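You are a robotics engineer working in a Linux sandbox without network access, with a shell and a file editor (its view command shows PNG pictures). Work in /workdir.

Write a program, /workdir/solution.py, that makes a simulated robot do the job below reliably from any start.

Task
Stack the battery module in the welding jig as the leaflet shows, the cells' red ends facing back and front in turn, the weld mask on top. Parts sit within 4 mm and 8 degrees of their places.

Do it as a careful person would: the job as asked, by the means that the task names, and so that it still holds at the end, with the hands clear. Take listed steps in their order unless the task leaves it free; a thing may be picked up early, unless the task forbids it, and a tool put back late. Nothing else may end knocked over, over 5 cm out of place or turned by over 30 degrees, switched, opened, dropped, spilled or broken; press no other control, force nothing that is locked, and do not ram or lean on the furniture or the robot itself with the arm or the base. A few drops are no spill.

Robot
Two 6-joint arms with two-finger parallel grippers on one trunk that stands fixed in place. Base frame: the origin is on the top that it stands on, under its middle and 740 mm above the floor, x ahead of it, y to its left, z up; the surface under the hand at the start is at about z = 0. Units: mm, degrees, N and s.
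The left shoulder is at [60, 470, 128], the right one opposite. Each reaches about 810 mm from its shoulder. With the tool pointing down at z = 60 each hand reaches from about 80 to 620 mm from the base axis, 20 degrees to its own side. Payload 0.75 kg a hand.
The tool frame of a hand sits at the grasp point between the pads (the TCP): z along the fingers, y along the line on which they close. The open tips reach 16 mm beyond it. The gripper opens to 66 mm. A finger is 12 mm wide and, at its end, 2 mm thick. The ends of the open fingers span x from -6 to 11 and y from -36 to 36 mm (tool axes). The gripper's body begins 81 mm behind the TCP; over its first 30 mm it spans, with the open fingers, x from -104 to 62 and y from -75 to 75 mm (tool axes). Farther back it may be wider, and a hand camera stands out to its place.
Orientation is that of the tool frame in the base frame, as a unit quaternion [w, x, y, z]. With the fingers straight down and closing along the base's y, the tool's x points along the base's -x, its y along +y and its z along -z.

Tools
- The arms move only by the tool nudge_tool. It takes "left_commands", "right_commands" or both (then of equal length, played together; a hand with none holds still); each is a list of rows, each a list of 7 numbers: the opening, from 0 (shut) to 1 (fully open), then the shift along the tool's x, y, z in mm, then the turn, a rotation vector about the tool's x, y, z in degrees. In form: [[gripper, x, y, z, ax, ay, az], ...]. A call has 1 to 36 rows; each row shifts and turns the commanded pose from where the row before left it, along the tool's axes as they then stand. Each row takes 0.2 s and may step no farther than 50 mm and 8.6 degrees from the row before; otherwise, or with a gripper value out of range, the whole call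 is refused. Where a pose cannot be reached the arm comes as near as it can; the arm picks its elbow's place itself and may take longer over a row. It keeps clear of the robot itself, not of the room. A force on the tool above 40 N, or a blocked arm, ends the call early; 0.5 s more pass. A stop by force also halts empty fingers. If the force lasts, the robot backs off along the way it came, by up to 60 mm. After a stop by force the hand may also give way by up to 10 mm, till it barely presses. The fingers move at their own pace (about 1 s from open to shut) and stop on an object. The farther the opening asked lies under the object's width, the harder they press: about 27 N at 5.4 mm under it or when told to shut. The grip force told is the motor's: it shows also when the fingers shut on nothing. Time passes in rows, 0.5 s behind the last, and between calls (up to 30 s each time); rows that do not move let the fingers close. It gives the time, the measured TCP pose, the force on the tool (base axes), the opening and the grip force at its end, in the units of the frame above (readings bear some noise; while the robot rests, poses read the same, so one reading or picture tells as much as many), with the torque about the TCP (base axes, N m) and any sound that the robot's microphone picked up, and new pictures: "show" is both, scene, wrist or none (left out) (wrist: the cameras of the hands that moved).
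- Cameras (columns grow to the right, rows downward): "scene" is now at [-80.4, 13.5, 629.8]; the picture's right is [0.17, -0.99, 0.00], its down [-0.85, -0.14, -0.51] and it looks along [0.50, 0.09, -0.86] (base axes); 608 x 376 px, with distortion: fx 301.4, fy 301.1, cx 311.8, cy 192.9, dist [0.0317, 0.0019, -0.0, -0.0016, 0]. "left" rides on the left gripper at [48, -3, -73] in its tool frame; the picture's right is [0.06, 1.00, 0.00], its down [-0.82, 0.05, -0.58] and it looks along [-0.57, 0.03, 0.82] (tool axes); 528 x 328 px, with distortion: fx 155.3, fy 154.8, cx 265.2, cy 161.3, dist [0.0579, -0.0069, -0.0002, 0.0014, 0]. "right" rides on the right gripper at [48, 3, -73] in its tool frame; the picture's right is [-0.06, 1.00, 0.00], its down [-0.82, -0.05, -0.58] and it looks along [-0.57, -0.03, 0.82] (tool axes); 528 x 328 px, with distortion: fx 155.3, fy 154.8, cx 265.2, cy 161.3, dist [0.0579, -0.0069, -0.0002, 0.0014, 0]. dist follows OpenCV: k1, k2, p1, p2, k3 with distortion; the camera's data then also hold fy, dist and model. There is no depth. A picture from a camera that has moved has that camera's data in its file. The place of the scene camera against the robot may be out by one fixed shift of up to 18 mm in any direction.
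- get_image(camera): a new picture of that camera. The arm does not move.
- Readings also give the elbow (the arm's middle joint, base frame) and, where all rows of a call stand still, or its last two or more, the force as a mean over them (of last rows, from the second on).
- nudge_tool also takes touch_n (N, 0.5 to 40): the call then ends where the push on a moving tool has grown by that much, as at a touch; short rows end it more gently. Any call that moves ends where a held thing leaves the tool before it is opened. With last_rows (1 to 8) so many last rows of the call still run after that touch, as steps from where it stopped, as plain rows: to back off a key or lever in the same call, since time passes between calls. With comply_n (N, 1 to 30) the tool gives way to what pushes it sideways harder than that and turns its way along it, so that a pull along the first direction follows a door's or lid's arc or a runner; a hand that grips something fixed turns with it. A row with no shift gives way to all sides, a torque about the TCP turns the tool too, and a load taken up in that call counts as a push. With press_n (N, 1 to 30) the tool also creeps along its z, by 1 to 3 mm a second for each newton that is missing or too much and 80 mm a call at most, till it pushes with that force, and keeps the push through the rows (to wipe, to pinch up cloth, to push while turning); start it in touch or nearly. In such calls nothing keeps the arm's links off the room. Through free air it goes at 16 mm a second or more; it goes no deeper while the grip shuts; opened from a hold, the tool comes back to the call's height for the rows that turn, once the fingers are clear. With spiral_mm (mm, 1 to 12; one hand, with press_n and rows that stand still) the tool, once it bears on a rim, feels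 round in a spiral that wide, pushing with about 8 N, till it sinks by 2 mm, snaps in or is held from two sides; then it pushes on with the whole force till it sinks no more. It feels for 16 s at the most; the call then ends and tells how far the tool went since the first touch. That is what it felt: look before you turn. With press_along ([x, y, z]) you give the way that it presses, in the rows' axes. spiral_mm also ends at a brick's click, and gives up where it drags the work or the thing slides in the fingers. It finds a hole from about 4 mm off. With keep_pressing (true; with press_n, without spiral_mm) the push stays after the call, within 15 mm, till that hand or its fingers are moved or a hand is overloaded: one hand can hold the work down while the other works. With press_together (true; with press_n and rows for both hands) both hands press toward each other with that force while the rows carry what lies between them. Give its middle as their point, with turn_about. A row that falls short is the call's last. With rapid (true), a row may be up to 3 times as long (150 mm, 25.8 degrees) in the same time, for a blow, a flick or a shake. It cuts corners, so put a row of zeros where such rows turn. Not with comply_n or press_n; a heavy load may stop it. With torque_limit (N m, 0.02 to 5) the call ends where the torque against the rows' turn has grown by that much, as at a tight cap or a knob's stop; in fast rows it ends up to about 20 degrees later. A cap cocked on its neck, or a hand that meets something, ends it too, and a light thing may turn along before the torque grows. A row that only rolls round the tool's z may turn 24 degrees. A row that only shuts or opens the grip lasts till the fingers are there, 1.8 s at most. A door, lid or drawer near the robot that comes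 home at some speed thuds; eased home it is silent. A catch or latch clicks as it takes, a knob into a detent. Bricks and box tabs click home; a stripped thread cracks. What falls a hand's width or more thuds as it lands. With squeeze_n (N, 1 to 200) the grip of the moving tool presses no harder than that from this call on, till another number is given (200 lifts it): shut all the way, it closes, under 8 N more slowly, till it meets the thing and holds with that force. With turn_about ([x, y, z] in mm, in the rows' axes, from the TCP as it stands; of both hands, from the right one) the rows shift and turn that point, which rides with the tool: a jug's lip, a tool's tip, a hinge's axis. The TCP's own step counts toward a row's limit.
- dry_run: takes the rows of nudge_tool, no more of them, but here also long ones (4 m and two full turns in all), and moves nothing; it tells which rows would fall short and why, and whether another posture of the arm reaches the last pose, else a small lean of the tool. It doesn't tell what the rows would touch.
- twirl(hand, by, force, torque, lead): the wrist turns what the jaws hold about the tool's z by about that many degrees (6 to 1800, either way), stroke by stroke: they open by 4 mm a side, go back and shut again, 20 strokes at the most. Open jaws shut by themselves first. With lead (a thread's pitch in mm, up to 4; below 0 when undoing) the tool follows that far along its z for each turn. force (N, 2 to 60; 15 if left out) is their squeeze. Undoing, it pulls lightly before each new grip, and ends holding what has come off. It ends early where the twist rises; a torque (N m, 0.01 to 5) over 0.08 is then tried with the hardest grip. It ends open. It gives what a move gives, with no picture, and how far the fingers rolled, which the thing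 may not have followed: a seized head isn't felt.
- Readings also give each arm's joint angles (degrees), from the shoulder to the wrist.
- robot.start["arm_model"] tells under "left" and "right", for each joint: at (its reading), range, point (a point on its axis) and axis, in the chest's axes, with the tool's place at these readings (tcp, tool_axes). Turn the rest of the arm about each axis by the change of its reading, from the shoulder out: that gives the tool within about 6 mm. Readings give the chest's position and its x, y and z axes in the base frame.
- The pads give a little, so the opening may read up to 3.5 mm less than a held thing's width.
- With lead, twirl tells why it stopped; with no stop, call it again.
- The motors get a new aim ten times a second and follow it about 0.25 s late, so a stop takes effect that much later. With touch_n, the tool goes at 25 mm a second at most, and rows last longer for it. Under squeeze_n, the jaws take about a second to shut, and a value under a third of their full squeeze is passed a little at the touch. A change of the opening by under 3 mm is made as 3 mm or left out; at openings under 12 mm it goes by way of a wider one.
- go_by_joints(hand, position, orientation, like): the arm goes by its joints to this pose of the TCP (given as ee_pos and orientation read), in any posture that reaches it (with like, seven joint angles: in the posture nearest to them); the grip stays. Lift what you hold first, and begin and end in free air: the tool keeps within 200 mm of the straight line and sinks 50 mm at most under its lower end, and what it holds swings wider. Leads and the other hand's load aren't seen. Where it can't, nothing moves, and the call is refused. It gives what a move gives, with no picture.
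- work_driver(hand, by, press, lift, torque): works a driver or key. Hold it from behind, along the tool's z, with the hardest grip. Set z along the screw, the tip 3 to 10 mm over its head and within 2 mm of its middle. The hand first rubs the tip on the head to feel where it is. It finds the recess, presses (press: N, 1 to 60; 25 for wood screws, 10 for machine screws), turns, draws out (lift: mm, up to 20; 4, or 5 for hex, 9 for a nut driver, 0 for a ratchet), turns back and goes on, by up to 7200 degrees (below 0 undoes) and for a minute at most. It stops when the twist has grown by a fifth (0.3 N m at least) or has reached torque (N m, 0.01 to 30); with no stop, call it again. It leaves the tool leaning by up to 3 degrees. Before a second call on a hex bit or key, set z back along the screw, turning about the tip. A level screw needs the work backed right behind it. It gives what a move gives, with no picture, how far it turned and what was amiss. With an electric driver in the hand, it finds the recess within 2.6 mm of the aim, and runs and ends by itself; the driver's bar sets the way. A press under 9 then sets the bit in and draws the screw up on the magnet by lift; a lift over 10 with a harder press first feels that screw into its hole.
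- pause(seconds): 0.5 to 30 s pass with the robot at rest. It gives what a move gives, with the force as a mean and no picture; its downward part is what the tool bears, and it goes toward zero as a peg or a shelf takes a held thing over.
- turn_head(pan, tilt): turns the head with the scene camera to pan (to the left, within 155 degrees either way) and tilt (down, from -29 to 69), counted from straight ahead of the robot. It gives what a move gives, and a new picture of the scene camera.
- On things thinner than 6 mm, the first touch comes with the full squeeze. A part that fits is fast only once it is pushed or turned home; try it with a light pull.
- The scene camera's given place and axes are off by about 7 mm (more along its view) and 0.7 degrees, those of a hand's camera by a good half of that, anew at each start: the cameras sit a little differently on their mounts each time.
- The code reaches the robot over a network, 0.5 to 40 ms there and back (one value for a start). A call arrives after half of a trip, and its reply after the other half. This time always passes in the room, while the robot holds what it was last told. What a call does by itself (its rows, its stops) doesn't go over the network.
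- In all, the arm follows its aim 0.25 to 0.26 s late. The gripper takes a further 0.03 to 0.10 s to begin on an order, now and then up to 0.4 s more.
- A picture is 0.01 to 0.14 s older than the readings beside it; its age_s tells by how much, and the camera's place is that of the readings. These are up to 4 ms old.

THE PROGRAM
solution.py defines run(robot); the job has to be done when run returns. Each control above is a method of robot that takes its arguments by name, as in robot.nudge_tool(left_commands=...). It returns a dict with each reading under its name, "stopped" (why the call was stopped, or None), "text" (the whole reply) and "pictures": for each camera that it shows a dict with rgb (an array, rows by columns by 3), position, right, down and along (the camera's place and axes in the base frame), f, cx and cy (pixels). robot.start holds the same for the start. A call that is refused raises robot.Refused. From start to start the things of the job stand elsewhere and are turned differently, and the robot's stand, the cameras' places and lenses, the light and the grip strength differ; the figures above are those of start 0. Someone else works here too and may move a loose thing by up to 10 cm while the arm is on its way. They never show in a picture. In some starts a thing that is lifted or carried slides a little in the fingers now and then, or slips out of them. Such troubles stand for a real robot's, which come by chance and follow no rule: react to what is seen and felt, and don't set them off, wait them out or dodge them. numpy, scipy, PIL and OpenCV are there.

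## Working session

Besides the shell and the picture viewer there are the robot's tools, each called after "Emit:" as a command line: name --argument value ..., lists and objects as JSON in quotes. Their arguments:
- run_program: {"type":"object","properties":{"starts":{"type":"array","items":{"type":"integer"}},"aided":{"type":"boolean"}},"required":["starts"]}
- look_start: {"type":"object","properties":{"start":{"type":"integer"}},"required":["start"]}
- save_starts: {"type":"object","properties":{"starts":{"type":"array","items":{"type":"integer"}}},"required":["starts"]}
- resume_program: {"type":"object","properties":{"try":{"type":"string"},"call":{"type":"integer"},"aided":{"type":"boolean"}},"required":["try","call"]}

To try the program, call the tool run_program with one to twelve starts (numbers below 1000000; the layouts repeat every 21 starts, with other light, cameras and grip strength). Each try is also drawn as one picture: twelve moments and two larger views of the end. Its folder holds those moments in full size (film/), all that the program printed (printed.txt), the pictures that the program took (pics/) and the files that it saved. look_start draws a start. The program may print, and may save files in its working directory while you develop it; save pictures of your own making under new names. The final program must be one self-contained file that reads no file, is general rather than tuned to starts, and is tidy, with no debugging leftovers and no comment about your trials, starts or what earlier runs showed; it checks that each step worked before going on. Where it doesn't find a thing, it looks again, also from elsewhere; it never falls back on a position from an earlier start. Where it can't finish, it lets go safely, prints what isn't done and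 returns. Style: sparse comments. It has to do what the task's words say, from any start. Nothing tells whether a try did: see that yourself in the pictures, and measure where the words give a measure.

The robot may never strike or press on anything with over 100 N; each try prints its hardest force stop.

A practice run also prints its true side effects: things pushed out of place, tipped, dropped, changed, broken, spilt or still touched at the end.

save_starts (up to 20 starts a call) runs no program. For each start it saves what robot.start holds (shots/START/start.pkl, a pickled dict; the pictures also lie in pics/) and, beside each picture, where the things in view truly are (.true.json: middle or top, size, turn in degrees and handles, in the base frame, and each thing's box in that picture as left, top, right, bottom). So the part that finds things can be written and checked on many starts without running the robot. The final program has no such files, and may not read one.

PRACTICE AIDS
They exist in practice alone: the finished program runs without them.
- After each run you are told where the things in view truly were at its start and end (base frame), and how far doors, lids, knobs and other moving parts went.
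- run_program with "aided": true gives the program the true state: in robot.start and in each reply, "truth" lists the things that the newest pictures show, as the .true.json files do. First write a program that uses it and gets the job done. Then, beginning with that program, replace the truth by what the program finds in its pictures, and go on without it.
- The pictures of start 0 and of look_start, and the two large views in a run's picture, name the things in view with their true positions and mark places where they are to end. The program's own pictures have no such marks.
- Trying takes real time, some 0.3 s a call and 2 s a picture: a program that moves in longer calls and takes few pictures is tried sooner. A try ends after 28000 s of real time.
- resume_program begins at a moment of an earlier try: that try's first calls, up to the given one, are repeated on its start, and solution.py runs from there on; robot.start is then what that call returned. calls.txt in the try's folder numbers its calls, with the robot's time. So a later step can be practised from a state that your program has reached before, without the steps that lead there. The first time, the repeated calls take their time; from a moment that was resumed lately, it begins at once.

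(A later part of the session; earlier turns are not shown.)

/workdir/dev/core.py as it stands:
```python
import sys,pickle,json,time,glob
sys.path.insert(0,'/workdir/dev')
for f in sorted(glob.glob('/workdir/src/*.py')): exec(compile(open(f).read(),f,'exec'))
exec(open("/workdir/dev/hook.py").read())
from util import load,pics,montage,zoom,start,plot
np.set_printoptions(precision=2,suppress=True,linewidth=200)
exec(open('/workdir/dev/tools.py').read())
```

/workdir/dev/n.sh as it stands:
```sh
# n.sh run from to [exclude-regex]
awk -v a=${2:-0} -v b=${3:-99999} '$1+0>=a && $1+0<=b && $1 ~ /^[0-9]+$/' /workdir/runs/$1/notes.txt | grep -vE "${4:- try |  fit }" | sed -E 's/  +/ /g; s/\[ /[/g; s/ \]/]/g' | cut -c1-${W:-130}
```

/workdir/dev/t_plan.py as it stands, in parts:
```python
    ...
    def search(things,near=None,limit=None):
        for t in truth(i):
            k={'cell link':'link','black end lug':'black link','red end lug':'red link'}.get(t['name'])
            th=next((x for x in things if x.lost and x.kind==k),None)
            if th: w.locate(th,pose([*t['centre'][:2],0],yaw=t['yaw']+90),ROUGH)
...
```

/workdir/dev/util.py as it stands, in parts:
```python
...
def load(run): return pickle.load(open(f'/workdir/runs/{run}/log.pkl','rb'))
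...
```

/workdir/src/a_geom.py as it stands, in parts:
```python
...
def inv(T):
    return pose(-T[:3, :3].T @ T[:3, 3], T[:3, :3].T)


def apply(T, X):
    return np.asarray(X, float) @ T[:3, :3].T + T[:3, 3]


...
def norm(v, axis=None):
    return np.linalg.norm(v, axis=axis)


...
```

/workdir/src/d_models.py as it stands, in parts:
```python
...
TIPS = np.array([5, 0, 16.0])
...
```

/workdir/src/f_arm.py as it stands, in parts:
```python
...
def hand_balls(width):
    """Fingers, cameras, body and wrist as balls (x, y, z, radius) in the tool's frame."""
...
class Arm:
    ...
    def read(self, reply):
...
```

```bash
cd /workdir/dev; cat t_stop.py; cat t_hit.py; python - <<'E'
from core import *
L=pickle.load(open('/workdir/runs/027_start31/log.pkl','rb'))
for c in [*range(1164,1173),*range(1184,1194),*range(1270,1277),*range(1342,1348),*range(1366,1373)]:
    n,k,d=L['calls'][c-1]
    a=[x for x in L['arms'] if x['call']<=c][-1]
    T=a['tool']
    print(c,n[:5],len(k.get('left_commands',[])),d.get('left_contact_force'),d.get('left_moment'),d.get('left_gripper_width'),d.get('left_grasp_force'),apply(T,TIPS).round(0),T[:3,2].round(2),(a['command']-a['q']).round(1))
E
```

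```text
from core import *
run=sys.argv[1]
L=pickle.load(open(f'/workdir/runs/{run}/log.pkl','rb'))
for i,(name,k,d) in enumerate(L['calls']):
    if d.get('stopped'):
        h='left' if 'left_commands' in k else 'right'
        print(i+1,h,len(k[h+'_commands']),d['stopped'][:75],'pos',np.array(d[h+'_ee_pos']),'F',np.array(d[h+'_contact_force']),'M',np.array(d[h+'_moment']),'q',np.array(d[h+'_joint angles']))
        if len(sys.argv)>2: print(d['text'][:700]); print(np.array(k[h+'_commands']))
from core import *
from fake import *
run=sys.argv[1]
L=pickle.load(open(f'/workdir/runs/{run}/log.pkl','rb'))
for call in map(int,sys.argv[2:]):
    k=max(k for k in L['states'] if k<call)
    job=restore(L['states'][k],None)
    a=next(a for a in L['arms'] if a['call']==call);arm=job.arms[a['hand']=='right']
    prev=[b for b in L['arms'] if b['call']<call and b['hand']==a['hand']][-1]
    print(call,'q',a['q'],'cmd',a['command'],'prev',prev['q'],arm.chain.high, arm.chain.low)
    for T in (prev['tool'],a['tool'],arm.tool(a['command'])):
        balls=hand_balls(24)
        print(T[:3,3],T[:3,0],T[:3,2],[(t.kind,round(float(g),1)) for t in job.world.known() if t.shape.boxes.size and (g:=Room(job.world,[o for o in job.world.things if o is not t]).clearance(T,balls,False))<35])
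    d=L['calls'][call-1]; print(np.array(d[1][a['hand']+'_commands']), d[2]['text'][-400:])
1164 dry_r 28 None None None None [246. -28. 178.] [-0.02  0.03 -1.  ] [-0.  -3.4  4.9 -0.2 -2.4 -0.3]
1165 nudge 18 [5.2, -6.4, -5.1] [0.19, 0.06, -0.42] 13.9 33.1 [139. 285.  77.] [ 0.03  0.11 -0.99] [-0.2  0.8  0.6  0.4  0.4  0.2]
1166 nudge 1 [6.3, -6.4, -4.8] [0.18, 0.03, -0.51] 13.9 33.3 [138. 286.  77.] [ 0.03  0.11 -0.99] [-0.2  0.8  0.4  0.5  0.4  0.2]
1167 nudge 14 [4.9, -2.8, 6.5] [0.28, 0.04, -0.63] 14.7 32.8 [139. 287.  63.] [-0.   -0.11 -0.99] [-0.2 -0.   0.4  0.5 -0.3 -0.3]
1168 nudge 6 [5.7, 7.0, 27.0] [0.24, -0.03, -0.48] 15.3 33.0 [138. 284.  49.] [-0.01 -0.12 -0.99] [ 0.5  0.8  1.  -0.3 -0.3  0.2]
1169 nudge 5 [2.0, -0.7, 1.1] [0.08, 0.12, -0.45] 15.1 32.9 [139. 283.  48.] [-0.   -0.12 -0.99] [ 0.3  1.9  1.6  0.1 -1.4  0.4]
1170 nudge 3 [1.1, 0.2, -0.6] [0.01, 0.1, -0.43] 15.1 33.2 [140. 283.  48.] [-0.   -0.12 -0.99] [-0.1 -0.   0.   0.2 -0.  -0. ]
1171 nudge 6 [-0.4, -1.1, -10.5] [-0.1, 0.02, -0.02] 13.7 32.6 [137. 288.  64.] [-0.02 -0.11 -0.99] [ 0.3 -1.  -0.9 -0.6 -0.2  0.4]
1172 dry_r 10 None None None None [137. 288.  64.] [-0.02 -0.11 -0.99] [ 0.3 -1.  -0.9 -0.6 -0.2  0.4]
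1184 nudge 2 [6.9, -4.9, -4.1] [0.1, -0.23, -0.54] 14.1 32.6 [143. 282.  85.] [ 0.04  0.08 -1.  ] [ 0.5 -0.6  1.   1.2  0.5  1.1]
1185 nudge 1 [7.0, -5.1, -6.2] [0.0, -0.26, -0.57] 14.1 33.2 [143. 281.  85.] [ 0.04  0.08 -1.  ] [ 0.6 -0.5  0.9  1.1  0.5  1.2]
1186 nudge 6 [6.2, -5.5, -3.5] [0.09, -0.3, -0.75] 16.2 32.9 [136. 283.  65.] [ 0.01  0.11 -0.99] [ 0.2 -0.1  0.6 -0.2  0.3  0.7]
1187 nudge 6 [-0.2, 0.1, -4.4] [0.05, 0.07, 0.0] 13.7 33.4 [131. 292.  44.] [-0.01  0.13 -0.99] [-0.2  0.7 -0.3 -0.9 -1.  -1.4]
1188 nudge 7 [-0.5, -0.6, -2.0] [0.27, 0.0, 0.11] 13.9 33.2 [135. 286.  32.] [ 0.01  0.11 -0.99] [ 0.3  0.9  0.4 -0.6 -0.6  0. ]
1189 nudge 1 [-0.4, -0.2, -2.3] [0.29, -0.06, 0.1] 13.7 33.1 [135. 286.  32.] [ 0.01  0.11 -0.99] [ 0.3  0.9  0.4 -0.5 -0.6  0. ]
1190 nudge 10 [-0.4, 3.6, -7.0] [-0.07, 0.0, -0.01] 13.7 33.1 [135. 295.  33.] [ 0.02  0.19 -0.98] [ 0.3  1.2 -0.7 -0.5  0.1  0.4]
1191 nudge 6 [-2.1, 2.5, 8.9] [-0.07, -0.16, -0.05] 13.7 33.4 [135. 293.  25.] [ 0.02  0.18 -0.98] [ 0.2  1.5  0.3 -0.5 -0.7  0.7]
1192 nudge 1 [-2.3, 3.5, 7.3] [0.04, -0.15, -0.02] 13.7 33.5 [135. 293.  25.] [ 0.02  0.18 -0.98] [ 0.2  1.5  0.3 -0.5 -0.7  0.7]
1193 nudge 3 [0.7, -3.0, -7.2] [0.06, -0.04, 0.02] 13.7 32.7 [135. 293.  25.] [ 0.02  0.18 -0.98] [-0.   0.   0.  -0.  -0.1 -0. ]
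1270 nudge 36 [6.2, -16.4, -2.5] [0.04, -0.11, -0.55] 14.3 32.9 [140. 272.  81.] [ 0.01 -0.17 -0.99] [-0.7  0.6  1.1 -0.7  2.6  1.2]
1271 nudge 1 [6.8, -16.8, -2.1] [0.1, -0.15, -0.55] 14.1 32.9 [140. 272.  81.] [ 0.01 -0.17 -0.99] [-0.7  0.6  1.1 -0.7  2.5  1.2]
1272 nudge 7 [4.3, -7.7, -4.8] [-0.12, -0.15, -0.59] 16.8 32.9 [135. 294.  56.] [-0.01 -0.07 -1.  ] [-0.5 -0.1 -0.4  0.7 -0.4  0.3]
1273 nudge 6 [1.6, -7.1, -3.8] [0.14, -0.14, -0.38] 17.0 32.5 [135. 293.  37.] [-0.02 -0.09 -1.  ] [ 0.3  1.   0.   0.1 -1.3 -0.2]
1274 nudge 7 [-4.4, 11.5, 24.9] [0.11, 0.08, 0.05] 13.9 32.9 [133. 289.  27.] [-0.02 -0.11 -0.99] [ 0.3  1.8  0.1 -0.7 -1.1 -0.8]
1275 nudge 1 [-4.4, 12.0, 26.4] [0.07, 0.01, 0.05] 13.7 32.8 [133. 289.  27.] [-0.02 -0.11 -0.99] [ 0.3  1.8  0.1 -0.7 -1.1 -0.7]
1276 nudge 3 [2.9, -3.7, -2.5] [0.12, -0.24, -0.12] 13.9 33.1 [133. 289.  27.] [-0.02 -0.11 -0.99] [-0.1  0.3 -0.2 -0.   0.2 -0.6]
1342 nudge 36 [-2.6, 7.0, -8.7] [-0.01, -0.03, -0.07] 13.7 33.2 [231.  -8. 211.] [-0.01 -0.26 -0.96] [-0.4 -0.8 -0.1 -0.2 -0.9  0.7]
1343 nudge 4 [-4.5, 10.9, -7.1] [0.29, 0.04, -0.21] 13.9 33.4 [244. -24. 207.] [-0.01 -0.29 -0.96] [-0.1 -0.9  0.   0.1 -1.6  0.6]
1344 nudge 1 [-4.4, 11.2, -7.8] [0.27, 0.08, -0.22] 13.7 33.4 [245. -24. 207.] [-0.01 -0.29 -0.96] [-0.1 -0.9  0.1  0.1 -1.6  0.5]
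1345 nudge 17 [0.1, 8.8, 4.7] [0.41, 0.05, -0.4] 13.9 33.2 [245. -23. 200.] [ 0.02 -0.63 -0.78] [ 0.   0.9  0.4 -0.2 -0.4  0.5]
1346 nudge 1 [-0.6, 7.6, 3.2] [0.4, 0.11, -0.42] 13.9 33.0 [245. -23. 200.] [ 0.02 -0.63 -0.78] [ 0.1  0.9  0.4 -0.3 -0.5  0.7]
1347 nudge 6 [-3.9, 3.6, 2.9] [0.02, 0.3, -0.39] 13.9 32.1 [259. -12. 176.] [ 0.14 -0.79 -0.6 ] [-1.9 -0.   0.3 -2.3  0.9  0.9]
1366 nudge 10 [0.1, -0.1, -4.2] [0.09, 0.07, -0.06] 13.7 32.8 [122. 273.  87.] [ 0.16  0.79 -0.59] [-3.9  1.3  2.1 -0.2 -0.3  0.7]
1367 nudge 1 [0.7, -1.1, -4.4] [0.1, 0.05, 0.0] 13.7 32.7 [122. 273.  87.] [ 0.16  0.79 -0.59] [-3.9  1.3  2.1 -0.2 -0.3  0.7]
1368 nudge 15 [2.2, -9.6, -4.0] [-0.35, -0.13, -0.43] 14.7 33.0 [143. 295.  71.] [ 0.15  0.9  -0.41] [-0.5  1.2  0.7  0.9  1.4  0.3]
1369 nudge 6 [4.1, -24.7, 6.8] [0.26, -0.13, -0.87] 14.9 32.9 [141. 297.  58.] [ 0.15  0.91 -0.38] [-0.7  1.3  0.8  1.  -0.8  0.4]
1370 nudge 6 [3.2, -8.4, -4.3] [0.1, -0.12, -0.34] 14.5 32.6 [144. 292.  56.] [ 0.16  0.9  -0.4 ] [-0.8  2.7  1.3  1.7 -1.5  0.9]
1371 nudge 3 [2.2, -8.1, -4.5] [0.09, -0.14, -0.33] 14.3 33.4 [144. 291.  56.] [ 0.16  0.9  -0.41] [-0.   0.   0.1  0.   0.1  0. ]
1372 nudge 6 [1.3, -8.7, -13.3] [-0.95, -0.2, -0.21] 13.9 32.5 [143. 289.  70.] [ 0.16  0.89 -0.42] [-0.1 -1.2 -0.  -0.5  1.3 -0.6]
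```

```bash
cd /workdir/dev; cat > t_sw3.py <<'E'
from core import *
import re
for kind in ('mask','carrier'):
  for run in sys.argv[1:]:
    L=pickle.load(open(f'/workdir/runs/{run}/log.pkl','rb'))
    notes=open(f'/workdir/runs/{run}/notes.txt').read().splitlines()
    for i,f in enumerate(L['fits']):
        if f['kind']==kind and f['held'] and not(L['fits'][i-1]['held'] or L['fits'][i-2]['held'] and L['fits'][i-1]['kind']=='jig'):
            a=[x for x in L['arms'] if x['call']<=f['call']][-1]
            W=a['tool']@f['mount']@f['T']
            ends=apply(W,[(0,-124,0),(0,124,0)]);lo=ends[:,2].argmin()
            tilt=np.degrees(np.arcsin(abs(W[2,1])))
            base=np.array([60,470 if W[1,3]>0 else -470])
            def d(e): return min(norm(p[:2]-base) for p in apply(W,[(x,e*y,0) for x in (-30,0,30) for y in (124,100,80,60,40)]))
            e=[-1,1][lo]
            g=next((g for g in L['fits'][i+1:i+2] if g['held']),None)
            more=np.degrees(norm(Rotation.from_matrix((inv(f['mount']@f['T'])@g['mount']@g['T'])[:3,:3]).as_rotvec())) if g else -1
            F=L['calls'][f['call']-1][2]
            print(kind[:4],run[:3],run[9:],f['call'],a['hand'][0],W[:2,3].round(0),f'tilt {tilt:.0f} low end {d(e):.0f} high end {d(-e):.0f} later {more:.0f}',F[a['hand']+'_contact_force'],F[a['hand']+'_moment'],F[a['hand']+'_grasp_force'])
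E
python t_sw3.py $(cd ../runs; ls -d 027* 023* ) | cut -c1-200
```

```text
mask 023 30 1189 l [ 22. 312.] tilt 0 low end 136 high end 141 later 0 [-0.1, -0.4, -8.2] [-0.04, 0.0, 0.01] 33.2
mask 023 32 1112 l [ 78. 236.] tilt 0 low end 221 high end 196 later 0 [-0.2, 0.2, -9.3] [-0.1, 0.04, -0.07] 21.6
mask 023 34 989 l [215. 365.] tilt 0 low end 192 high end 124 later 0 [-0.8, 0.2, -9.8] [0.01, -0.04, 0.03] 33.1
mask 023 35 1053 l [100. 293.] tilt 7 low end 115 high end 188 later 1 [2.2, 0.1, -11.6] [-0.32, 0.06, -0.28] 33.0
mask 023 36 1171 l [105. 191.] tilt 1 low end 319 high end 156 later 0 [-0.1, -1.1, -9.0] [-0.03, 0.05, -0.02] 32.9
mask 023 37 1147 l [ 95. 233.] tilt 0 low end 279 high end 115 later 0 [0.6, -0.7, -10.8] [-0.14, 0.0, 0.01] 27.9
mask 023 38 1069 l [100. 221.] tilt 0 low end 125 high end 286 later 0 [-0.4, -1.1, -8.8] [-0.11, -0.02, 0.04] 29.1
mask 023 39 1173 l [-62. 278.] tilt 1 low end 249 high end 116 later 1 [-0.7, 0.2, -10.2] [-0.08, 0.05, 0.03] 33.0
mask 023 40 1009 l [ 80. 283.] tilt 8 low end 111 high end 199 later 11 [0.8, -0.5, -9.5] [-0.08, -0.05, -0.18] 29.2
mask 023 40 1083 l [ 81. 281.] tilt 9 low end 110 high end 202 later 3 [0.7, -1.3, -11.0] [-0.11, -0.06, -0.15] 29.1
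mask 027 31 1118 l [136. 286.] tilt 10 low end 88 high end 222 later 7 [2.2, -0.5, -12.2] [-0.26, -0.12, -0.18] 32.8
mask 027 31 1229 l [133. 289.] tilt 9 low end 83 high end 219 later 6 [1.6, 0.2, -12.9] [-0.28, -0.09, 0.0] 32.9
mask 027 31 1338 l [132. 277.] tilt 9 low end 88 high end 232 later 19 [0.4, 0.1, -9.3] [-0.16, -0.08, -0.06] 33.0
mask 027 33 1226 l [125. 330.] tilt 0 low end 148 high end 114 later 0 [0.7, -0.2, -10.2] [-0.03, 0.0, -0.01] 32.8
mask 027 45 949 l [218. 379.] tilt 0 low end 142 high end 173 later 0 [0.4, 0.3, -10.1] [0.0, -0.01, -0.05] 32.7
mask 027 46 1297 l [118. 258.] tilt 1 low end 93 high end 257 later 11 [-0.4, -0.1, -10.8] [-0.22, -0.1, -0.02] 33.2
mask 027 46 1336 l [120. 252.] tilt 6 low end 100 high end 263 later 3 [-0.1, -0.1, -10.6] [-0.35, -0.09, 0.06] 32.9
mask 027 47 1041 l [187. 322.] tilt 0 low end 204 high end 116 later 0 [-0.4, -0.8, -9.7] [-0.04, -0.07, 0.02] 33.2
mask 027 48 1125 l [209. 308.] tilt 0 low end 137 high end 229 later 0 [-0.1, -1.6, -9.3] [-0.19, -0.06, 0.04] 19.8
mask 027 50 1061 l [213. 410.] tilt 1 low end 162 high end 119 later 0 [0.2, 0.1, -9.5] [0.06, -0.07, -0.01] 20.9
mask 027 51 1074 l [ 22. 312.] tilt 0 low end 136 high end 140 later 0 [0.8, -0.3, -9.1] [-0.09, 0.01, -0.01] 33.1
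mask 027 53 1000 l [ 77. 237.] tilt 0 low end 195 high end 220 later 0 [-0.3, 0.2, -10.1] [-0.03, 0.02, 0.02] 31.7
mask 027 55 1165 l [215. 366.] tilt 0 low end 191 high end 124 later 0 [0.7, -0.1, -9.9] [0.01, -0.03, -0.04] 28.2
carr 023 30 766 r [ 272. -478.] tilt 6 low end 85 high end 248 later 14 [-0.8, -0.2, -6.4] [0.0, -0.38, 0.03] 33.2
carr 023 30 810 r [ 270. -471.] tilt 5 low end 83 high end 246 later 1 [-0.4, -0.2, -4.9] [-0.05, -0.26, 0.07] 32.8
carr 023 32 794 r [ 268. -462.] tilt 0 low end 186 high end 179 later 0 [-0.2, -0.1, -4.1] [0.0, -0.07, -0.02] 21.7
carr 023 33 629 r [  62. -250.] tilt 1 low end 101 high end 246 later 4 [1.1, -0.1, -6.7] [0.37, 0.11, 0.09] 32.7
carr 023 34 629 r [  57. -235.] tilt 0 low end 108 high end 269 later 1 [0.3, -0.6, -3.8] [0.08, 0.05, 0.02] 33.1
carr 023 35 696 r [ 230. -323.] tilt 0 low end 140 high end 235 later 0 [1.0, -0.8, -4.1] [0.07, -0.05, -0.03] 33.5
carr 023 36 754 r [ 237. -326.] tilt 0 low end 174 high end 225 later 0 [1.3, -0.6, -3.5] [0.11, -0.01, 0.03] 32.3
carr 023 37 515 r [ 255. -301.] tilt 0 low end 150 high end 276 later 0 [-0.1, 0.5, -3.6] [0.0, -0.04, 0.02] 27.8
carr 023 38 628 r [  89. -268.] tilt 1 low end 132 high end 211 later 0 [-0.4, -0.7, -4.1] [0.04, -0.03, -0.02] 29.3
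carr 023 39 764 r [  10. -258.] tilt 6 low end 92 high end 248 later 6 [0.7, -0.4, -7.0] [0.38, 0.01, 0.01] 32.2
carr 023 40 654 r [ 216. -347.] tilt 0 low end 119 high end 209 later 0 [0.6, 0.9, -4.3] [0.02, -0.08, 0.0] 29.0
carr 023 43 696 r [ 194. -378.] tilt 6 low end 103 high end 169 later 5 [0.6, -1.6, -7.2] [0.29, -0.18, 0.14] 33.0
carr 023 43 781 r [ 191. -376.] tilt 6 low end 99 high end 169 later 5 [1.4, -0.7, -6.7] [0.34, -0.14, 0.03] 33.0
carr 023 43 850 r [ 194. -375.] tilt 5 low end 102 high end 171 later 11 [0.6, -0.8, -10.1] [0.37, -0.24, 0.06] 33.3
carr 023 43 906 r [ 191. -378.] tilt 4 low end 97 high end 169 later 10 [2.7, -0.4, -7.2] [0.36, -0.14, 0.17] 33.1
carr 023 43 968 r [ 189. -374.] tilt 5 low end 95 high end 170 later 7 [-0.6, -1.0, -7.6] [0.33, -0.15, -0.03] 32.8
carr 027 31 684 r [ 191. -372.] tilt 7 low end 86 high end 178 later -1 [-0.8, 0.1, -9.5] [0.07, -0.41, 0.03] 32.8
carr 027 31 757 r [ 210. -358.] tilt 1 low end 99 high end 202 later 12 [0.2, 0.0, -7.0] [0.12, -0.27, 0.08] 32.8
carr 027 33 602 r [  61. -249.] tilt 2 low end 101 high end 247 later 4 [0.5, -1.4, -5.7] [0.4, 0.06, 0.07] 33.2
carr 027 43 638 r [ 191. -376.] tilt 5 low end 100 high end 168 later 21 [-0.1, -0.3, -7.0] [0.27, -0.14, 0.01] 33.1
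carr 027 45 578 r [ 203. -285.] tilt 0 low end 129 high end 252 later 0 [0.1, 0.0, -3.1] [0.04, -0.05, 0.01] 33.0
carr 027 46 720 r [ 225. -341.] tilt 0 low end 134 high end 217 later 0 [0.1, -1.3, -4.6] [0.03, -0.03, 0.08] 32.9
carr 027 47 648 r [ 107. -257.] tilt 2 low end 91 high end 250 later 6 [-0.3, 0.7, -6.4] [0.31, -0.04, -0.01] 32.8
carr 027 48 694 r [  56. -275.] tilt 10 low end 73 high end 235 later 13 [0.6, 0.6, -5.5] [0.24, -0.03, 0.0] 20.1
carr 027 49 661 r [  52. -242.] tilt 3 low end 101 high end 264 later -1 [0.7, -0.7, -5.7] [0.28, -0.02, 0.02] 33.1
carr 027 49 708 r [  54. -203.] tilt 0 low end 304 high end 140 later 0 [0.4, -0.8, -4.1] [0.02, 0.03, 0.02] 32.6
carr 027 50 671 r [ 217. -334.] tilt 0 low end 124 high end 219 later 0 [0.2, 0.8, -3.7] [0.05, -0.09, -0.05] 20.6
carr 027 51 692 r [ 270. -476.] tilt 6 low end 83 high end 246 later 12 [0.0, 0.4, -6.0] [-0.01, -0.4, -0.01] 33.0
carr 027 53 676 r [ 266. -465.] tilt 1 low end 184 high end 178 later 0 [-0.1, -0.1, -4.0] [0.0, -0.09, -0.05] 31.6
carr 027 55 616 r [  56. -235.] tilt 0 low end 107 high end 268 later 0 [-0.8, -0.5, -4.0] [0.08, 0.05, 0.0] 28.1
```

```bash
cd /workdir/dev; cat core.py | head -60; ls ../runs/027_start48/pics | head -5; ls ../runs/027_start48/film; python - <<'E'
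from PIL import Image
import glob
ims=[]
for r,box in (('027_start48',(430,220,608,376)),('027_start51',(430,180,608,336)),('027_start31',(0,220,178,376)),('027_start43',(430,220,608,376))):
    f=sorted(glob.glob(f'/workdir/runs/{r}/pics/*scene.png'))[1]
    ims.append(Image.open(f).convert('RGB').resize((1216,752),Image.BICUBIC))
o=Image.new('RGB',(2432,1504))
for i,m in enumerate(ims): o.paste(m,(1216*(i%2),752*(i//2)))
o.resize((1900,1175)).save('/workdir/pics/a.png')
E
```

```text
import sys,pickle,json,time,glob
sys.path.insert(0,'/workdir/dev')
for f in sorted(glob.glob('/workdir/src/*.py')): exec(compile(open(f).read(),f,'exec'))
exec(open("/workdir/dev/hook.py").read())
from util import load,pics,montage,zoom,start,plot
np.set_printoptions(precision=2,suppress=True,linewidth=200)
exec(open('/workdir/dev/tools.py').read())
000_left.json
000_left.png
000_right.json
000_right.png
000_scene.json
00_0s.png
01_44s.png
02_87s.png
03_161s.png
04_274s.png
05_376s.png
06_581s.png
07_758s.png
08_935s.png
09_1157s.png
10_1359s.png
11_1599s.png
```

View /workdir/pics/a.png

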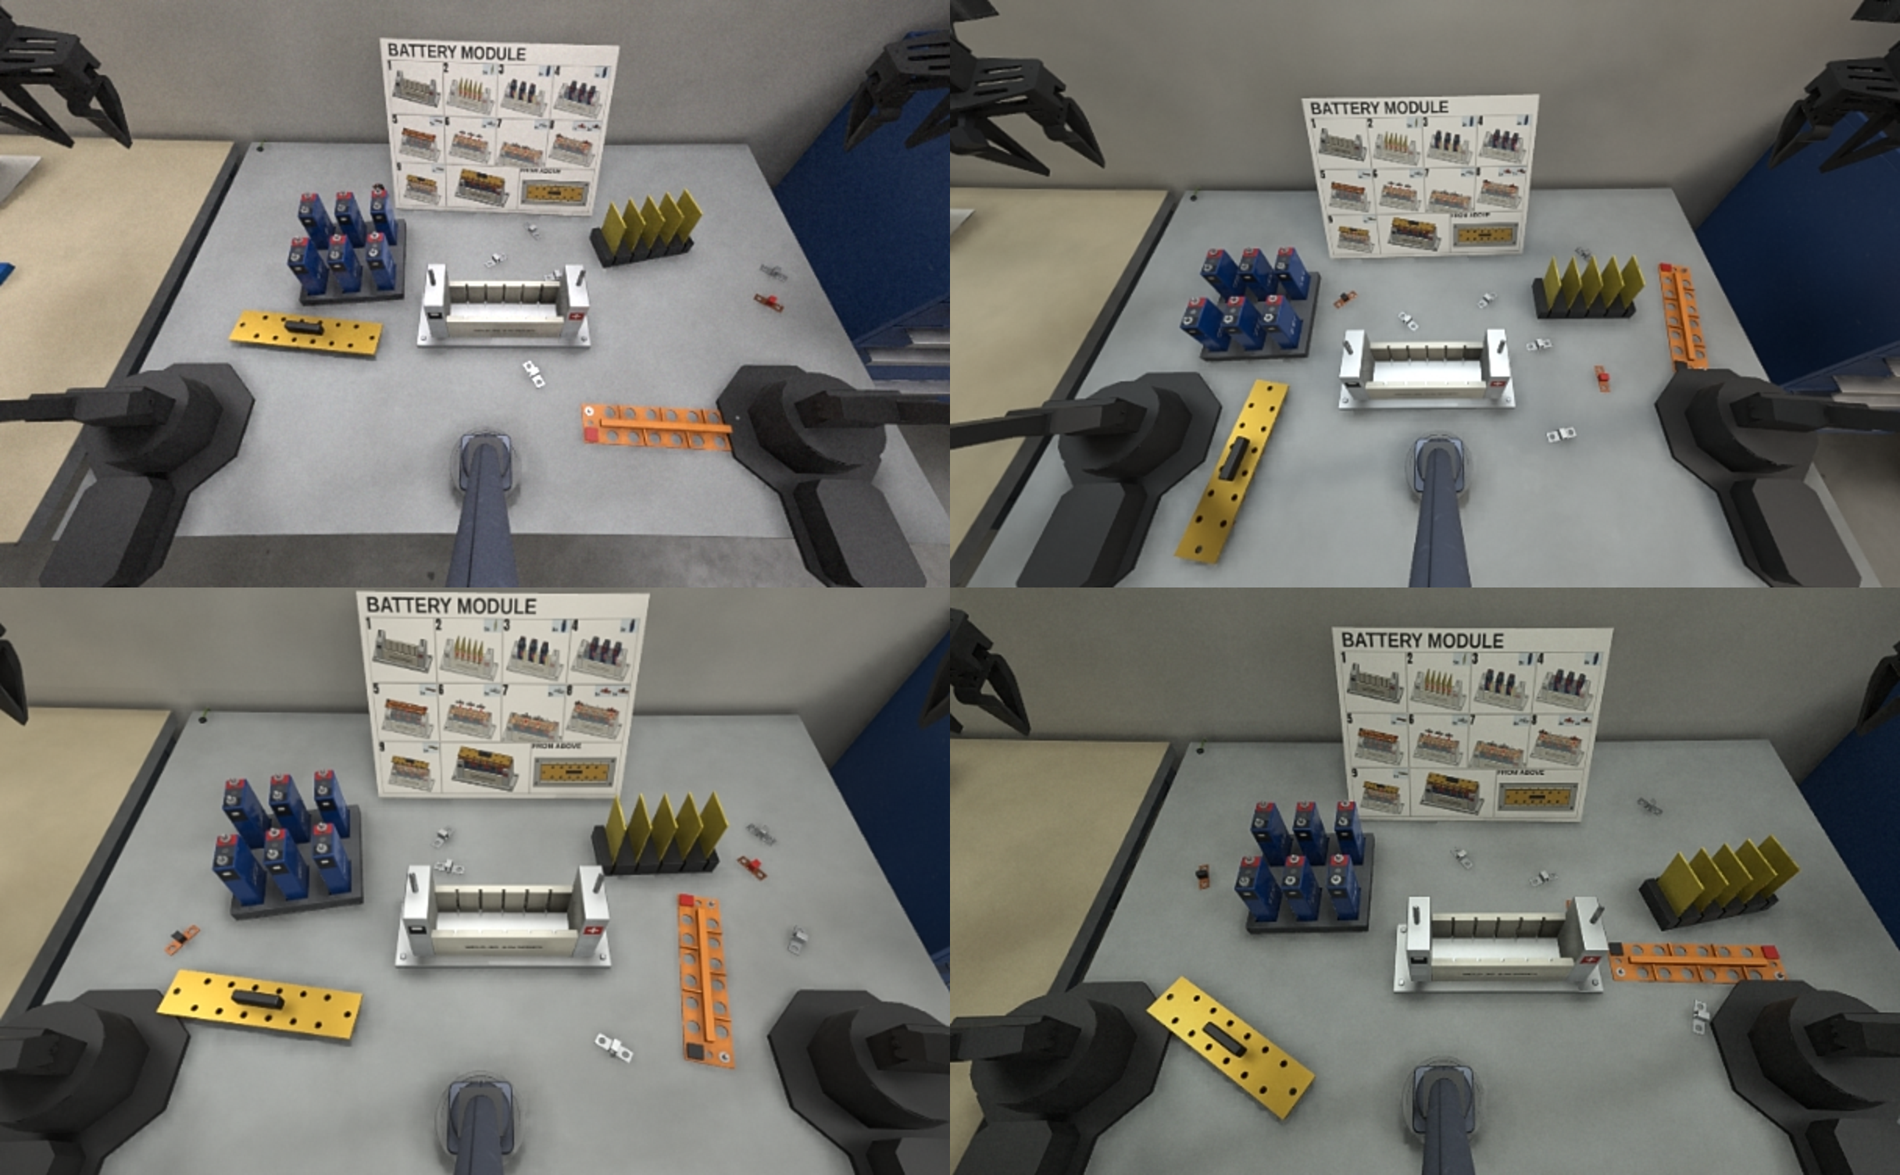

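```bash
cd /workdir/dev; cat > t_base.py <<'E'
from core import *
import re
rows=[]
for run in sys.argv[1:]:
    L=pickle.load(open(f'/workdir/runs/{run}/log.pkl','rb'))
    for i,f in enumerate(L['fits']):
        if f['kind'] in('mask','carrier') and f['held'] and f['score']>.4:
            a=[x for x in L['arms'] if x['call']<=f['call']][-1]
            W=a['tool']@f['mount']@f['T']
            base=np.array([60,470 if W[1,3]>0 else -470])
            top=20.4 if f['kind']=='mask' else 3
            X=apply(W,[(x,y,top) for x in np.linspace(-29.5,29.5,13) for y in np.linspace(-124.6,124.6,101)])
            r=norm(X[:,:2]-base,1);k=r.argmin()
            if r[k]>126 or X[k,2]<top+5: continue
            F=L['calls'][f['call']-1][2];M=np.array(F[a['hand']+'_moment'])
            d=X[k,:2]-base
            rows.append((r[k],f"{f['kind'][:4]} {run[:3]} {run[9:]} {f['call']} r {r[k]:.0f} z {X[k,2]:.0f} d {d[0]:.0f} {-d[1]*np.sign(base[1]):.0f} tilt {np.degrees(np.arcsin(abs(W[2,1]))):.0f} M {M} F {F[a['hand']+'_contact_force']} q0 {a['q'][0]:.0f}"))
for r,s in sorted(rows): print(s)
E
python t_base.py $(cd ../runs; ls -d 027* 023* 022* 021* 020*) | cut -c1-200
```

```text
carr 027 48 694 r 72 z 21 d 3 72 tilt 10 M [ 0.24 -0.03  0.  ] F [0.6, 0.6, -5.5] q0 90
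mask 027 31 1229 r 81 z 29 d 62 52 tilt 9 M [-0.28 -0.09  0.  ] F [1.6, 0.2, -12.9] q0 61
carr 023 30 810 r 82 z 29 d 82 -3 tilt 5 M [-0.05 -0.26  0.07] F [-0.4, -0.2, -4.9] q0 0
carr 027 51 692 r 82 z 27 d 82 -8 tilt 6 M [-0.01 -0.4  -0.01] F [0.0, 0.4, -6.0] q0 -3
carr 023 30 766 r 84 z 27 d 84 -9 tilt 6 M [ 0.   -0.38  0.03] F [-0.8, -0.2, -6.4] q0 -3
mask 027 31 1338 r 85 z 34 d 56 64 tilt 9 M [-0.16 -0.08 -0.06] F [0.4, 0.1, -9.3] q0 72
mask 027 31 1118 r 86 z 29 d 66 55 tilt 10 M [-0.26 -0.12 -0.18] F [2.2, -0.5, -12.2] q0 59
carr 027 31 684 r 86 z 25 d 12 85 tilt 7 M [ 0.07 -0.41  0.03] F [-0.8, 0.1, -9.5] q0 32
carr 027 47 648 r 91 z 34 d 29 86 tilt 2 M [ 0.31 -0.04 -0.01] F [-0.3, 0.7, -6.4] q0 76
carr 023 39 764 r 91 z 27 d -34 85 tilt 6 M [0.38 0.01 0.01] F [0.7, -0.4, -7.0] q0 103
mask 027 31 1166 r 92 z 90 d 72 57 tilt 13 M [ 0.18  0.03 -0.51] F [6.3, -6.4, -4.8] q0 69
mask 027 46 1297 r 92 z 35 d 33 87 tilt 1 M [-0.22 -0.1  -0.02] F [-0.4, -0.1, -10.8] q0 75
carr 023 43 968 r 95 z 26 d 95 -4 tilt 5 M [ 0.33 -0.15 -0.03] F [-0.6, -1.0, -7.6] q0 53
carr 023 43 906 r 97 z 29 d 97 -3 tilt 4 M [ 0.36 -0.14  0.17] F [2.7, -0.4, -7.2] q0 39
mask 027 46 1336 r 97 z 36 d 33 92 tilt 6 M [-0.35 -0.09  0.06] F [-0.1, -0.1, -10.6] q0 74
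carr 027 31 757 r 99 z 35 d 23 96 tilt 1 M [ 0.12 -0.27  0.08] F [0.2, 0.0, -7.0] q0 42
carr 023 43 781 r 100 z 27 d 100 -2 tilt 6 M [ 0.34 -0.14  0.03] F [1.4, -0.7, -6.7] q0 46
carr 027 49 661 r 100 z 30 d -0 100 tilt 3 M [ 0.28 -0.02  0.02] F [0.7, -0.7, -5.7] q0 100
carr 027 43 638 r 100 z 28 d 100 -0 tilt 5 M [ 0.27 -0.14  0.01] F [-0.1, -0.3, -7.0] q0 48
carr 023 33 629 r 101 z 36 d 31 95 tilt 1 M [0.37 0.11 0.09] F [1.1, -0.1, -6.7] q0 91
carr 027 33 602 r 101 z 35 d 31 96 tilt 2 M [0.4  0.06 0.07] F [0.5, -1.4, -5.7] q0 90
carr 023 43 850 r 103 z 28 d 103 -2 tilt 5 M [ 0.37 -0.24  0.06] F [0.6, -0.8, -10.1] q0 49
carr 023 43 696 r 103 z 27 d 103 -2 tilt 6 M [ 0.29 -0.18  0.14] F [0.6, -1.6, -7.2] q0 39
mask 027 46 1301 r 103 z 38 d 35 97 tilt 10 M [-0.13 -0.07 -0.02] F [-0.8, 4.0, -8.0] q0 75
mask 027 31 1367 r 105 z 42 d 55 89 tilt 14 M [0.1  0.05 0.  ] F [0.7, -1.1, -4.4] q0 84
carr 027 55 616 r 107 z 38 d -6 106 tilt 0 M [0.08 0.05 0.  ] F [-0.8, -0.5, -4.0] q0 88
carr 023 43 994 r 107 z 19 d 107 -2 tilt 0 M [-0.05  0.04  0.05] F [0.4, 0.0, 0.3] q0 58
carr 023 34 629 r 107 z 41 d -6 107 tilt 0 M [0.08 0.05 0.02] F [0.3, -0.6, -3.8] q0 88
carr 023 43 869 r 110 z 33 d 110 2 tilt 8 M [0.2  0.19 0.38] F [3.2, -0.2, 5.8] q0 56
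mask 023 40 1083 r 110 z 33 d 81 74 tilt 9 M [-0.11 -0.06 -0.15] F [0.7, -1.3, -11.0] q0 88
carr 023 43 926 r 111 z 35 d 111 2 tilt 9 M [0.1  0.14 0.35] F [3.2, 0.9, 6.3] q0 41
mask 023 40 1009 r 111 z 34 d 82 76 tilt 8 M [-0.08 -0.05 -0.18] F [0.8, -0.5, -9.5] q0 75
mask 023 37 1147 r 114 z 54 d 25 111 tilt 0 M [-0.14  0.    0.01] F [0.6, -0.7, -10.8] q0 81
mask 023 35 1053 r 115 z 38 d 87 74 tilt 7 M [-0.32  0.06 -0.28] F [2.2, 0.1, -11.6] q0 68
mask 027 33 1226 r 115 z 54 d 8 115 tilt 0 M [-0.03  0.   -0.01] F [0.7, -0.2, -10.2] q0 50
mask 023 39 1173 r 117 z 55 d -95 67 tilt 1 M [-0.08  0.05  0.03] F [-0.7, 0.2, -10.2] q0 124
mask 027 47 1041 r 117 z 54 d 115 20 tilt 0 M [-0.04 -0.07  0.02] F [-0.4, -0.8, -9.7] q0 52
mask 027 50 1061 r 119 z 53 d 119 -7 tilt 1 M [ 0.06 -0.07 -0.01] F [0.2, 0.1, -9.5] q0 19
carr 023 40 654 r 119 z 38 d 119 1 tilt 0 M [ 0.02 -0.08  0.  ] F [0.6, 0.9, -4.3] q0 38
mask 027 55 1165 r 124 z 53 d 124 -0 tilt 0 M [ 0.01 -0.03 -0.04] F [0.7, -0.1, -9.9] q0 32
carr 027 50 671 r 124 z 39 d 124 13 tilt 0 M [ 0.05 -0.09 -0.05] F [0.2, 0.8, -3.7] q0 55
mask 023 34 989 r 125 z 52 d 125 -2 tilt 0 M [ 0.01 -0.04  0.03] F [-0.8, 0.2, -9.8] q0 32
mask 023 38 1069 r 125 z 54 d 25 122 tilt 0 M [-0.11 -0.02  0.04] F [-0.4, -1.1, -8.8] q0 83
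```

```bash
cd /workdir/dev; cat > t_base2.py <<'E'
from core import *
import os
P=[]
for run in sorted(os.listdir('/workdir/runs')):
    if not os.path.exists(f'/workdir/runs/{run}/log.pkl') or run<'015': continue
    L=pickle.load(open(f'/workdir/runs/{run}/log.pkl','rb'))
    best=None
    for a in L.get('arms',[]):
        d=L['calls'][a['call']-1][2]
        w=d.get(a['hand']+'_gripper_width')
        if w is None: continue
        T=a['tool'];s=1 if T[1,3]>0 else -1
        if norm(T[:2,3]-[60,470*s])>260 or T[2,3]>130: continue
        B=hand_balls(w);B=B[B[:,3]==0];X=apply(T,B[:,:3]);X=np.c_[X[:,0]-60,470-X[:,1]*s,X[:,2]]
        X=X[(X[:,2]>28)&(X[:,2]<100)]
        if not len(X): continue
        m=np.maximum(np.abs(X[:,:2]).max(1),np.abs(X[:,:2]).sum(1)*.64)
        k=m.argmin()
        if best is None or m[k]<best[0]: best=(m[k],run,a['call'],X[k].round(0),d[a['hand']+'_contact_force'],d.get('stopped') or '',[k for k in d if 'reach' in k])
    if best and best[0]<135: P.append(best)
for b in sorted(P,key=lambda b:b[0]): print(f'{b[0]:.0f}',*b[1:])
E
python t_base2.py | cut -c1-200; python - <<'E'
import pickle,glob,json
for s in range(21):
    for f in glob.glob(f'/workdir/shots/{s}/pics/*scene.true.json'):
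        t=json.load(open(f))
        t=t['things'] if isinstance(t,dict) else t
        for x in t:
            p=x.get('middle')
            if p and max(abs(p[0]-60),abs(abs(p[1])-470))<150: print(s,x['name'],p,[p[0]-60,470-abs(p[1])])
E
```

```text
97 027_start46 959 [55. 96. 79.] [-0.2, 0.9, -3.7]  []
97 017_start25 629 [55. 97. 94.] [2.2, 1.3, -0.1]  []
102 017_start42 826 [79. 80. 96.] [-0.3, 0.1, 0.5] stopped in row 1 (left hand): the arm was blocked (arm near the robot's body); the commanded pose is now the measured one []
102 027_start33 1222 [ 58. 102.  81.] [-1.2, 1.6, -1.1]  []
103 017_start22 633 [92. 68. 87.] [1.4, -0.2, -2.2]  []
106 021_start22 161 [ 60. 105.  31.] [2.0, -0.4, -3.0]  []
108 017_start28 1048 [108.  61.  86.] [0.5, 0.8, 0.9]  []
112 027_start31 678 [107.  68.  75.] [0.8, -0.4, 1.7]  []
112 021_start42 243 [ 58. 112.  32.] [1.3, -0.3, 1.7]  []
113 017_start29 1188 [113.  41. 100.] [0.3, -0.8, 1.8]  []
113 023_start30 1183 [-52. 113. 100.] [1.6, 2.0, -1.6]  []
114 027_start50 1058 [114.  42.  77.] [-0.2, -1.0, 1.5]  []
115 026_start18 563 [ 65. 115.  73.] [1.8, 0.2, 1.3]  []
115 023_start33 1393 [115.   1.  83.] [3.3, 0.9, -0.3]  []
115 023_start43 846 [97. 83. 63.] [-0.3, 0.6, 2.6]  []
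115 023_start39 1095 [ 65. 115.  86.] [0.5, 0.2, -2.9]  []
116 027_start51 1071 [-53. 116.  79.] [0.4, 0.1, 2.3]  []
119 023_start38 929 [114.  73.  38.] [-0.1, 0.8, -2.7]  []
120 027_start45 942 [119.  68.  77.] [-1.7, 2.6, 0.5]  []
121 023_start35 758 [ 24. 121.  96.] [0.5, 2.6, 1.3]  []
122 016_start3 1031 [121.  69.  80.] [1.6, -0.2, 2.0]  []
124 017_start44 41 [124.  30.  97.] [2.8, -1.4, 0.4]  []
126 016_start9 256 [126.  64.  97.] [-0.1, 0.4, 1.2]  []
127 027_start43 635 [ 97. 101.  61.] [1.7, 0.7, 0.6]  []
129 027_start55 1162 [117.  85.  77.] [0.5, -1.4, 1.7]  []
131 023_start34 986 [119.  86.  79.] [1.5, 1.6, 1.8]  []
133 026_start10 232 [133.  34.  72.] [-0.2, 1.0, 1.5]  []
```

```bash
cd /workdir/dev; cat > t_slide.py <<'E'
from core import *
import re
for run in sys.argv[1:]:
    notes=open(f'/workdir/runs/{run}/notes.txt').read().splitlines()
    L=pickle.load(open(f'/workdir/runs/{run}/log.pkl','rb'))
    out=[];stage=''
    for n in notes:
        w=n.split()
        if w[1]=='carry': stage='lift'
        if w[1]=='put': stage='way'
        if w[1]=='fit' and stage=='way' and 'held' in n: stage='hover'
        if w[1] in('peck','tipped','sink'): stage='touch'
        if w[1]=='shifted':
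            v=np.array(re.search(r'\[(.*)\]',n)[1].split(),float)
            if stage!='touch' and (norm(v[:3])>3 or abs(v[4])>4): out.append(f'{w[0]} {w[2][:4]} {stage} {v[0]:.0f},{v[2]:.0f},{v[4]:.0f}°')
        if w[1]=='TROUBLE' and ('held thing' in n or 'slipped' in n): out.append(f'{w[0]} OUT {stage}')
    g=max(d.get('right_grasp_force',0) for _,_,d in L['calls'])
    print(run[:3],run[9:],g,' | '.join(out))
E
python t_slide.py $(cd ../runs; ls -d 027* 023* ) | cut -c1-420
```

```text
023 30 33.8 255 plat lift -5,5,2° | 768 carr lift -0,2,-14° | 774 carr lift -2,1,-6°
023 31 33.7 67 plat lift 0,6,-0° | 125 plat lift -0,6,-0° | 367 cell lift -0,6,-0° | 554 OUT lift
023 32 22.8 270 plat lift -0,6,-0° | 464 cell lift 1,4,-1°
023 33 33.7 642 carr lift -0,0,-4° | 1253 blac lift -3,5,-20° | 1432 OUT lift
023 34 33.9 268 plat lift -0,4,-1° | 463 cell lift 0,25,0°
023 35 34.0 
023 36 33.9 
023 37 28.9 105 plat lift -3,2,2°
023 38 29.8 
023 39 33.8 161 plat lift -0,3,0° | 486 cell lift -0,5,-0° | 780 carr lift 0,1,6°
023 40 29.7 355 cell lift -0,10,-0° | 1027 mask lift 0,1,-11°
023 43 33.8 717 carr lift 2,2,-5° | 800 carr lift -2,3,5° | 858 carr lift 0,2,-10° | 869 carr lift -0,-1,9° | 926 carr lift 3,2,10° | 975 carr lift -0,2,7°
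027 31 33.7 325 cell way 0,0,6° | 416 cell way -0,9,-0° | 455 cell way 1,4,-2° | 575 cell lift 6,17,-1° | 598 cell way 0,5,-4° | 703 OUT way | 770 carr way 0,0,12° | 1118 mask lift 0,1,-10° | 1152 mask way -0,1,-7° | 1166 mask way 1,6,13° | 1229 mask lift -0,2,-10° | 1259 mask way 1,0,-6° | 1344 mask way -2,7,-19° | 1346 mask hover -1,0,-19° | 1367 mask way -6,-9,-11°
027 33 33.9 807 link way 0,3,-1° | 1065 blac way -0,2,-10°
027 43 33.9 649 carr way 1,2,-21°
027 45 33.8 
027 46 33.8 1297 mask lift -1,17,-1° | 1301 mask way 0,2,-11°
027 47 34.0 275 plat way -4,3,-3° | 338 plat lift 3,11,-20° | 343 plat way -2,-1,15° | 660 carr way 0,0,6°
027 48 20.7 715 carr way 0,1,-13°
027 49 34.2 208 plat way 0,6,0° | 311 plat way -0,7,1° | 518 cell lift -0,25,-0° | 673 OUT way
027 50 22.0 503 cell way 0,6,0° | 635 OUT lift
027 51 33.8 266 plat hover -0,5,-0° | 496 cell way 0,6,0° | 694 carr way -0,4,-12° | 1099 mask hover -0,5,-1°
027 53 32.9 109 plat lift -3,4,2°
027 55 28.7 
```

```bash
cd /workdir; for x in "027_start50 610 650" "027_start33 1035 1070" "023_start33 1415 1436" "027_start47 325 345" "027_start31 560 600" "027_start49 508 520"; do echo "== $x"; W=150 bash dev/n.sh $x "try|fit|sink|depth" | head -12; done
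```

```text
== 027_start50 610 650
627 carry carrier right [216.8 -333.2 -0.1 -0. -0.1 178.6] lean 20.00 10.20 0.00 False
633 grip miss [0.5 -0.1 -0.9 -0.2 0.1 -0.1]
634 width 10.20
635 STOPPED stopped in row 7 (right hand): the held thing left the tool; the commanded pose is now the measured one
635 TROUBLE the right arm stopped: stopped in row 7 (right hand): the held thing left the tool; the commanded pose is now the measured one
639 leads carrier 0.86 [219. -326.6] carrier 0.62 [216. -359.6]
641 confirm carrier 0 0.69 370.96 1.00 [216.5 -332.8 0.5 0.1 -0.1 178.]
== 027_start33 1035 1070
1042 grip miss [-0.1 0.4 0.9 0.1 0.2 -0.1]
1043 width 13.90
1056 put black link False [100. 20. 0. 0. 0. 0.]
1065 shifted black link 0.34 0.71 [-0.2 0.1 2.3 -0.2 -10.5 0.1]
== 023_start33 1415 1436
1432 STOPPED stopped in row 4 (left hand): the held thing left the tool; the commanded pose is now the measured one
1432 TROUBLE the left arm stopped: stopped in row 4 (left hand): the held thing left the tool; the commanded pose is now the measured one
== 027_start47 325 345
325 placed plate [-0.7 0.1 8.7 -0.1 -4. -0.]
325 carry plate right [241.4 -42.6 20.4 -0.1 -4. 0.3] lean 0.00 3 0.00 False
335 grip miss [0.1 -0. 0.4 0.2 0.2 0.1]
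336 width 1.70
338 shifted plate 0.36 0.54 [3.4 -0.1 10.6 0.6 -20.1 0.4]
338 put plate True [0. -64.6 12. 0. 0. 0.]
343 shifted plate 0.47 0.66 [-2.2 -0. -1. -0.5 15.3 -0.1]
== 027_start31 560 600
563 carry cell right [118.6 0.4 -0.1 0.1 -0.1 -0.3] lean 10.00 56 0.00 False
572 grip miss [0.8 -0.5 -0.5 -0.1 0.3 -0.4]
573 width 55.60
575 shifted cell 0.19 0.60 [6.1 0.1 17.1 0. -0.6 1.2]
575 put cell True [0. -80.8 12. 0. 0. 180.]
598 shifted cell 0.11 0.60 [0.4 0. 4.8 -0.1 -4.3 -0.6]
== 027_start49 508 520
510 placed cell [-0.1 -0.1 1.1 0.3 -0.2 0.2]
510 checkpoint 11
510 carry cell left [427.6 368.4 6. -0. -0.1 -1.2] lean 0.00 56 0.00 False
515 grip miss [-0.4 -0.3 -0.4 -0.1 -0.3 0.1]
516 width 55.60
518 shifted cell 0.17 0.66 [-0.1 -0. 25.3 0.1 -0.2 -0.3]
518 TROUBLE the cell hangs too low in the fingers
```

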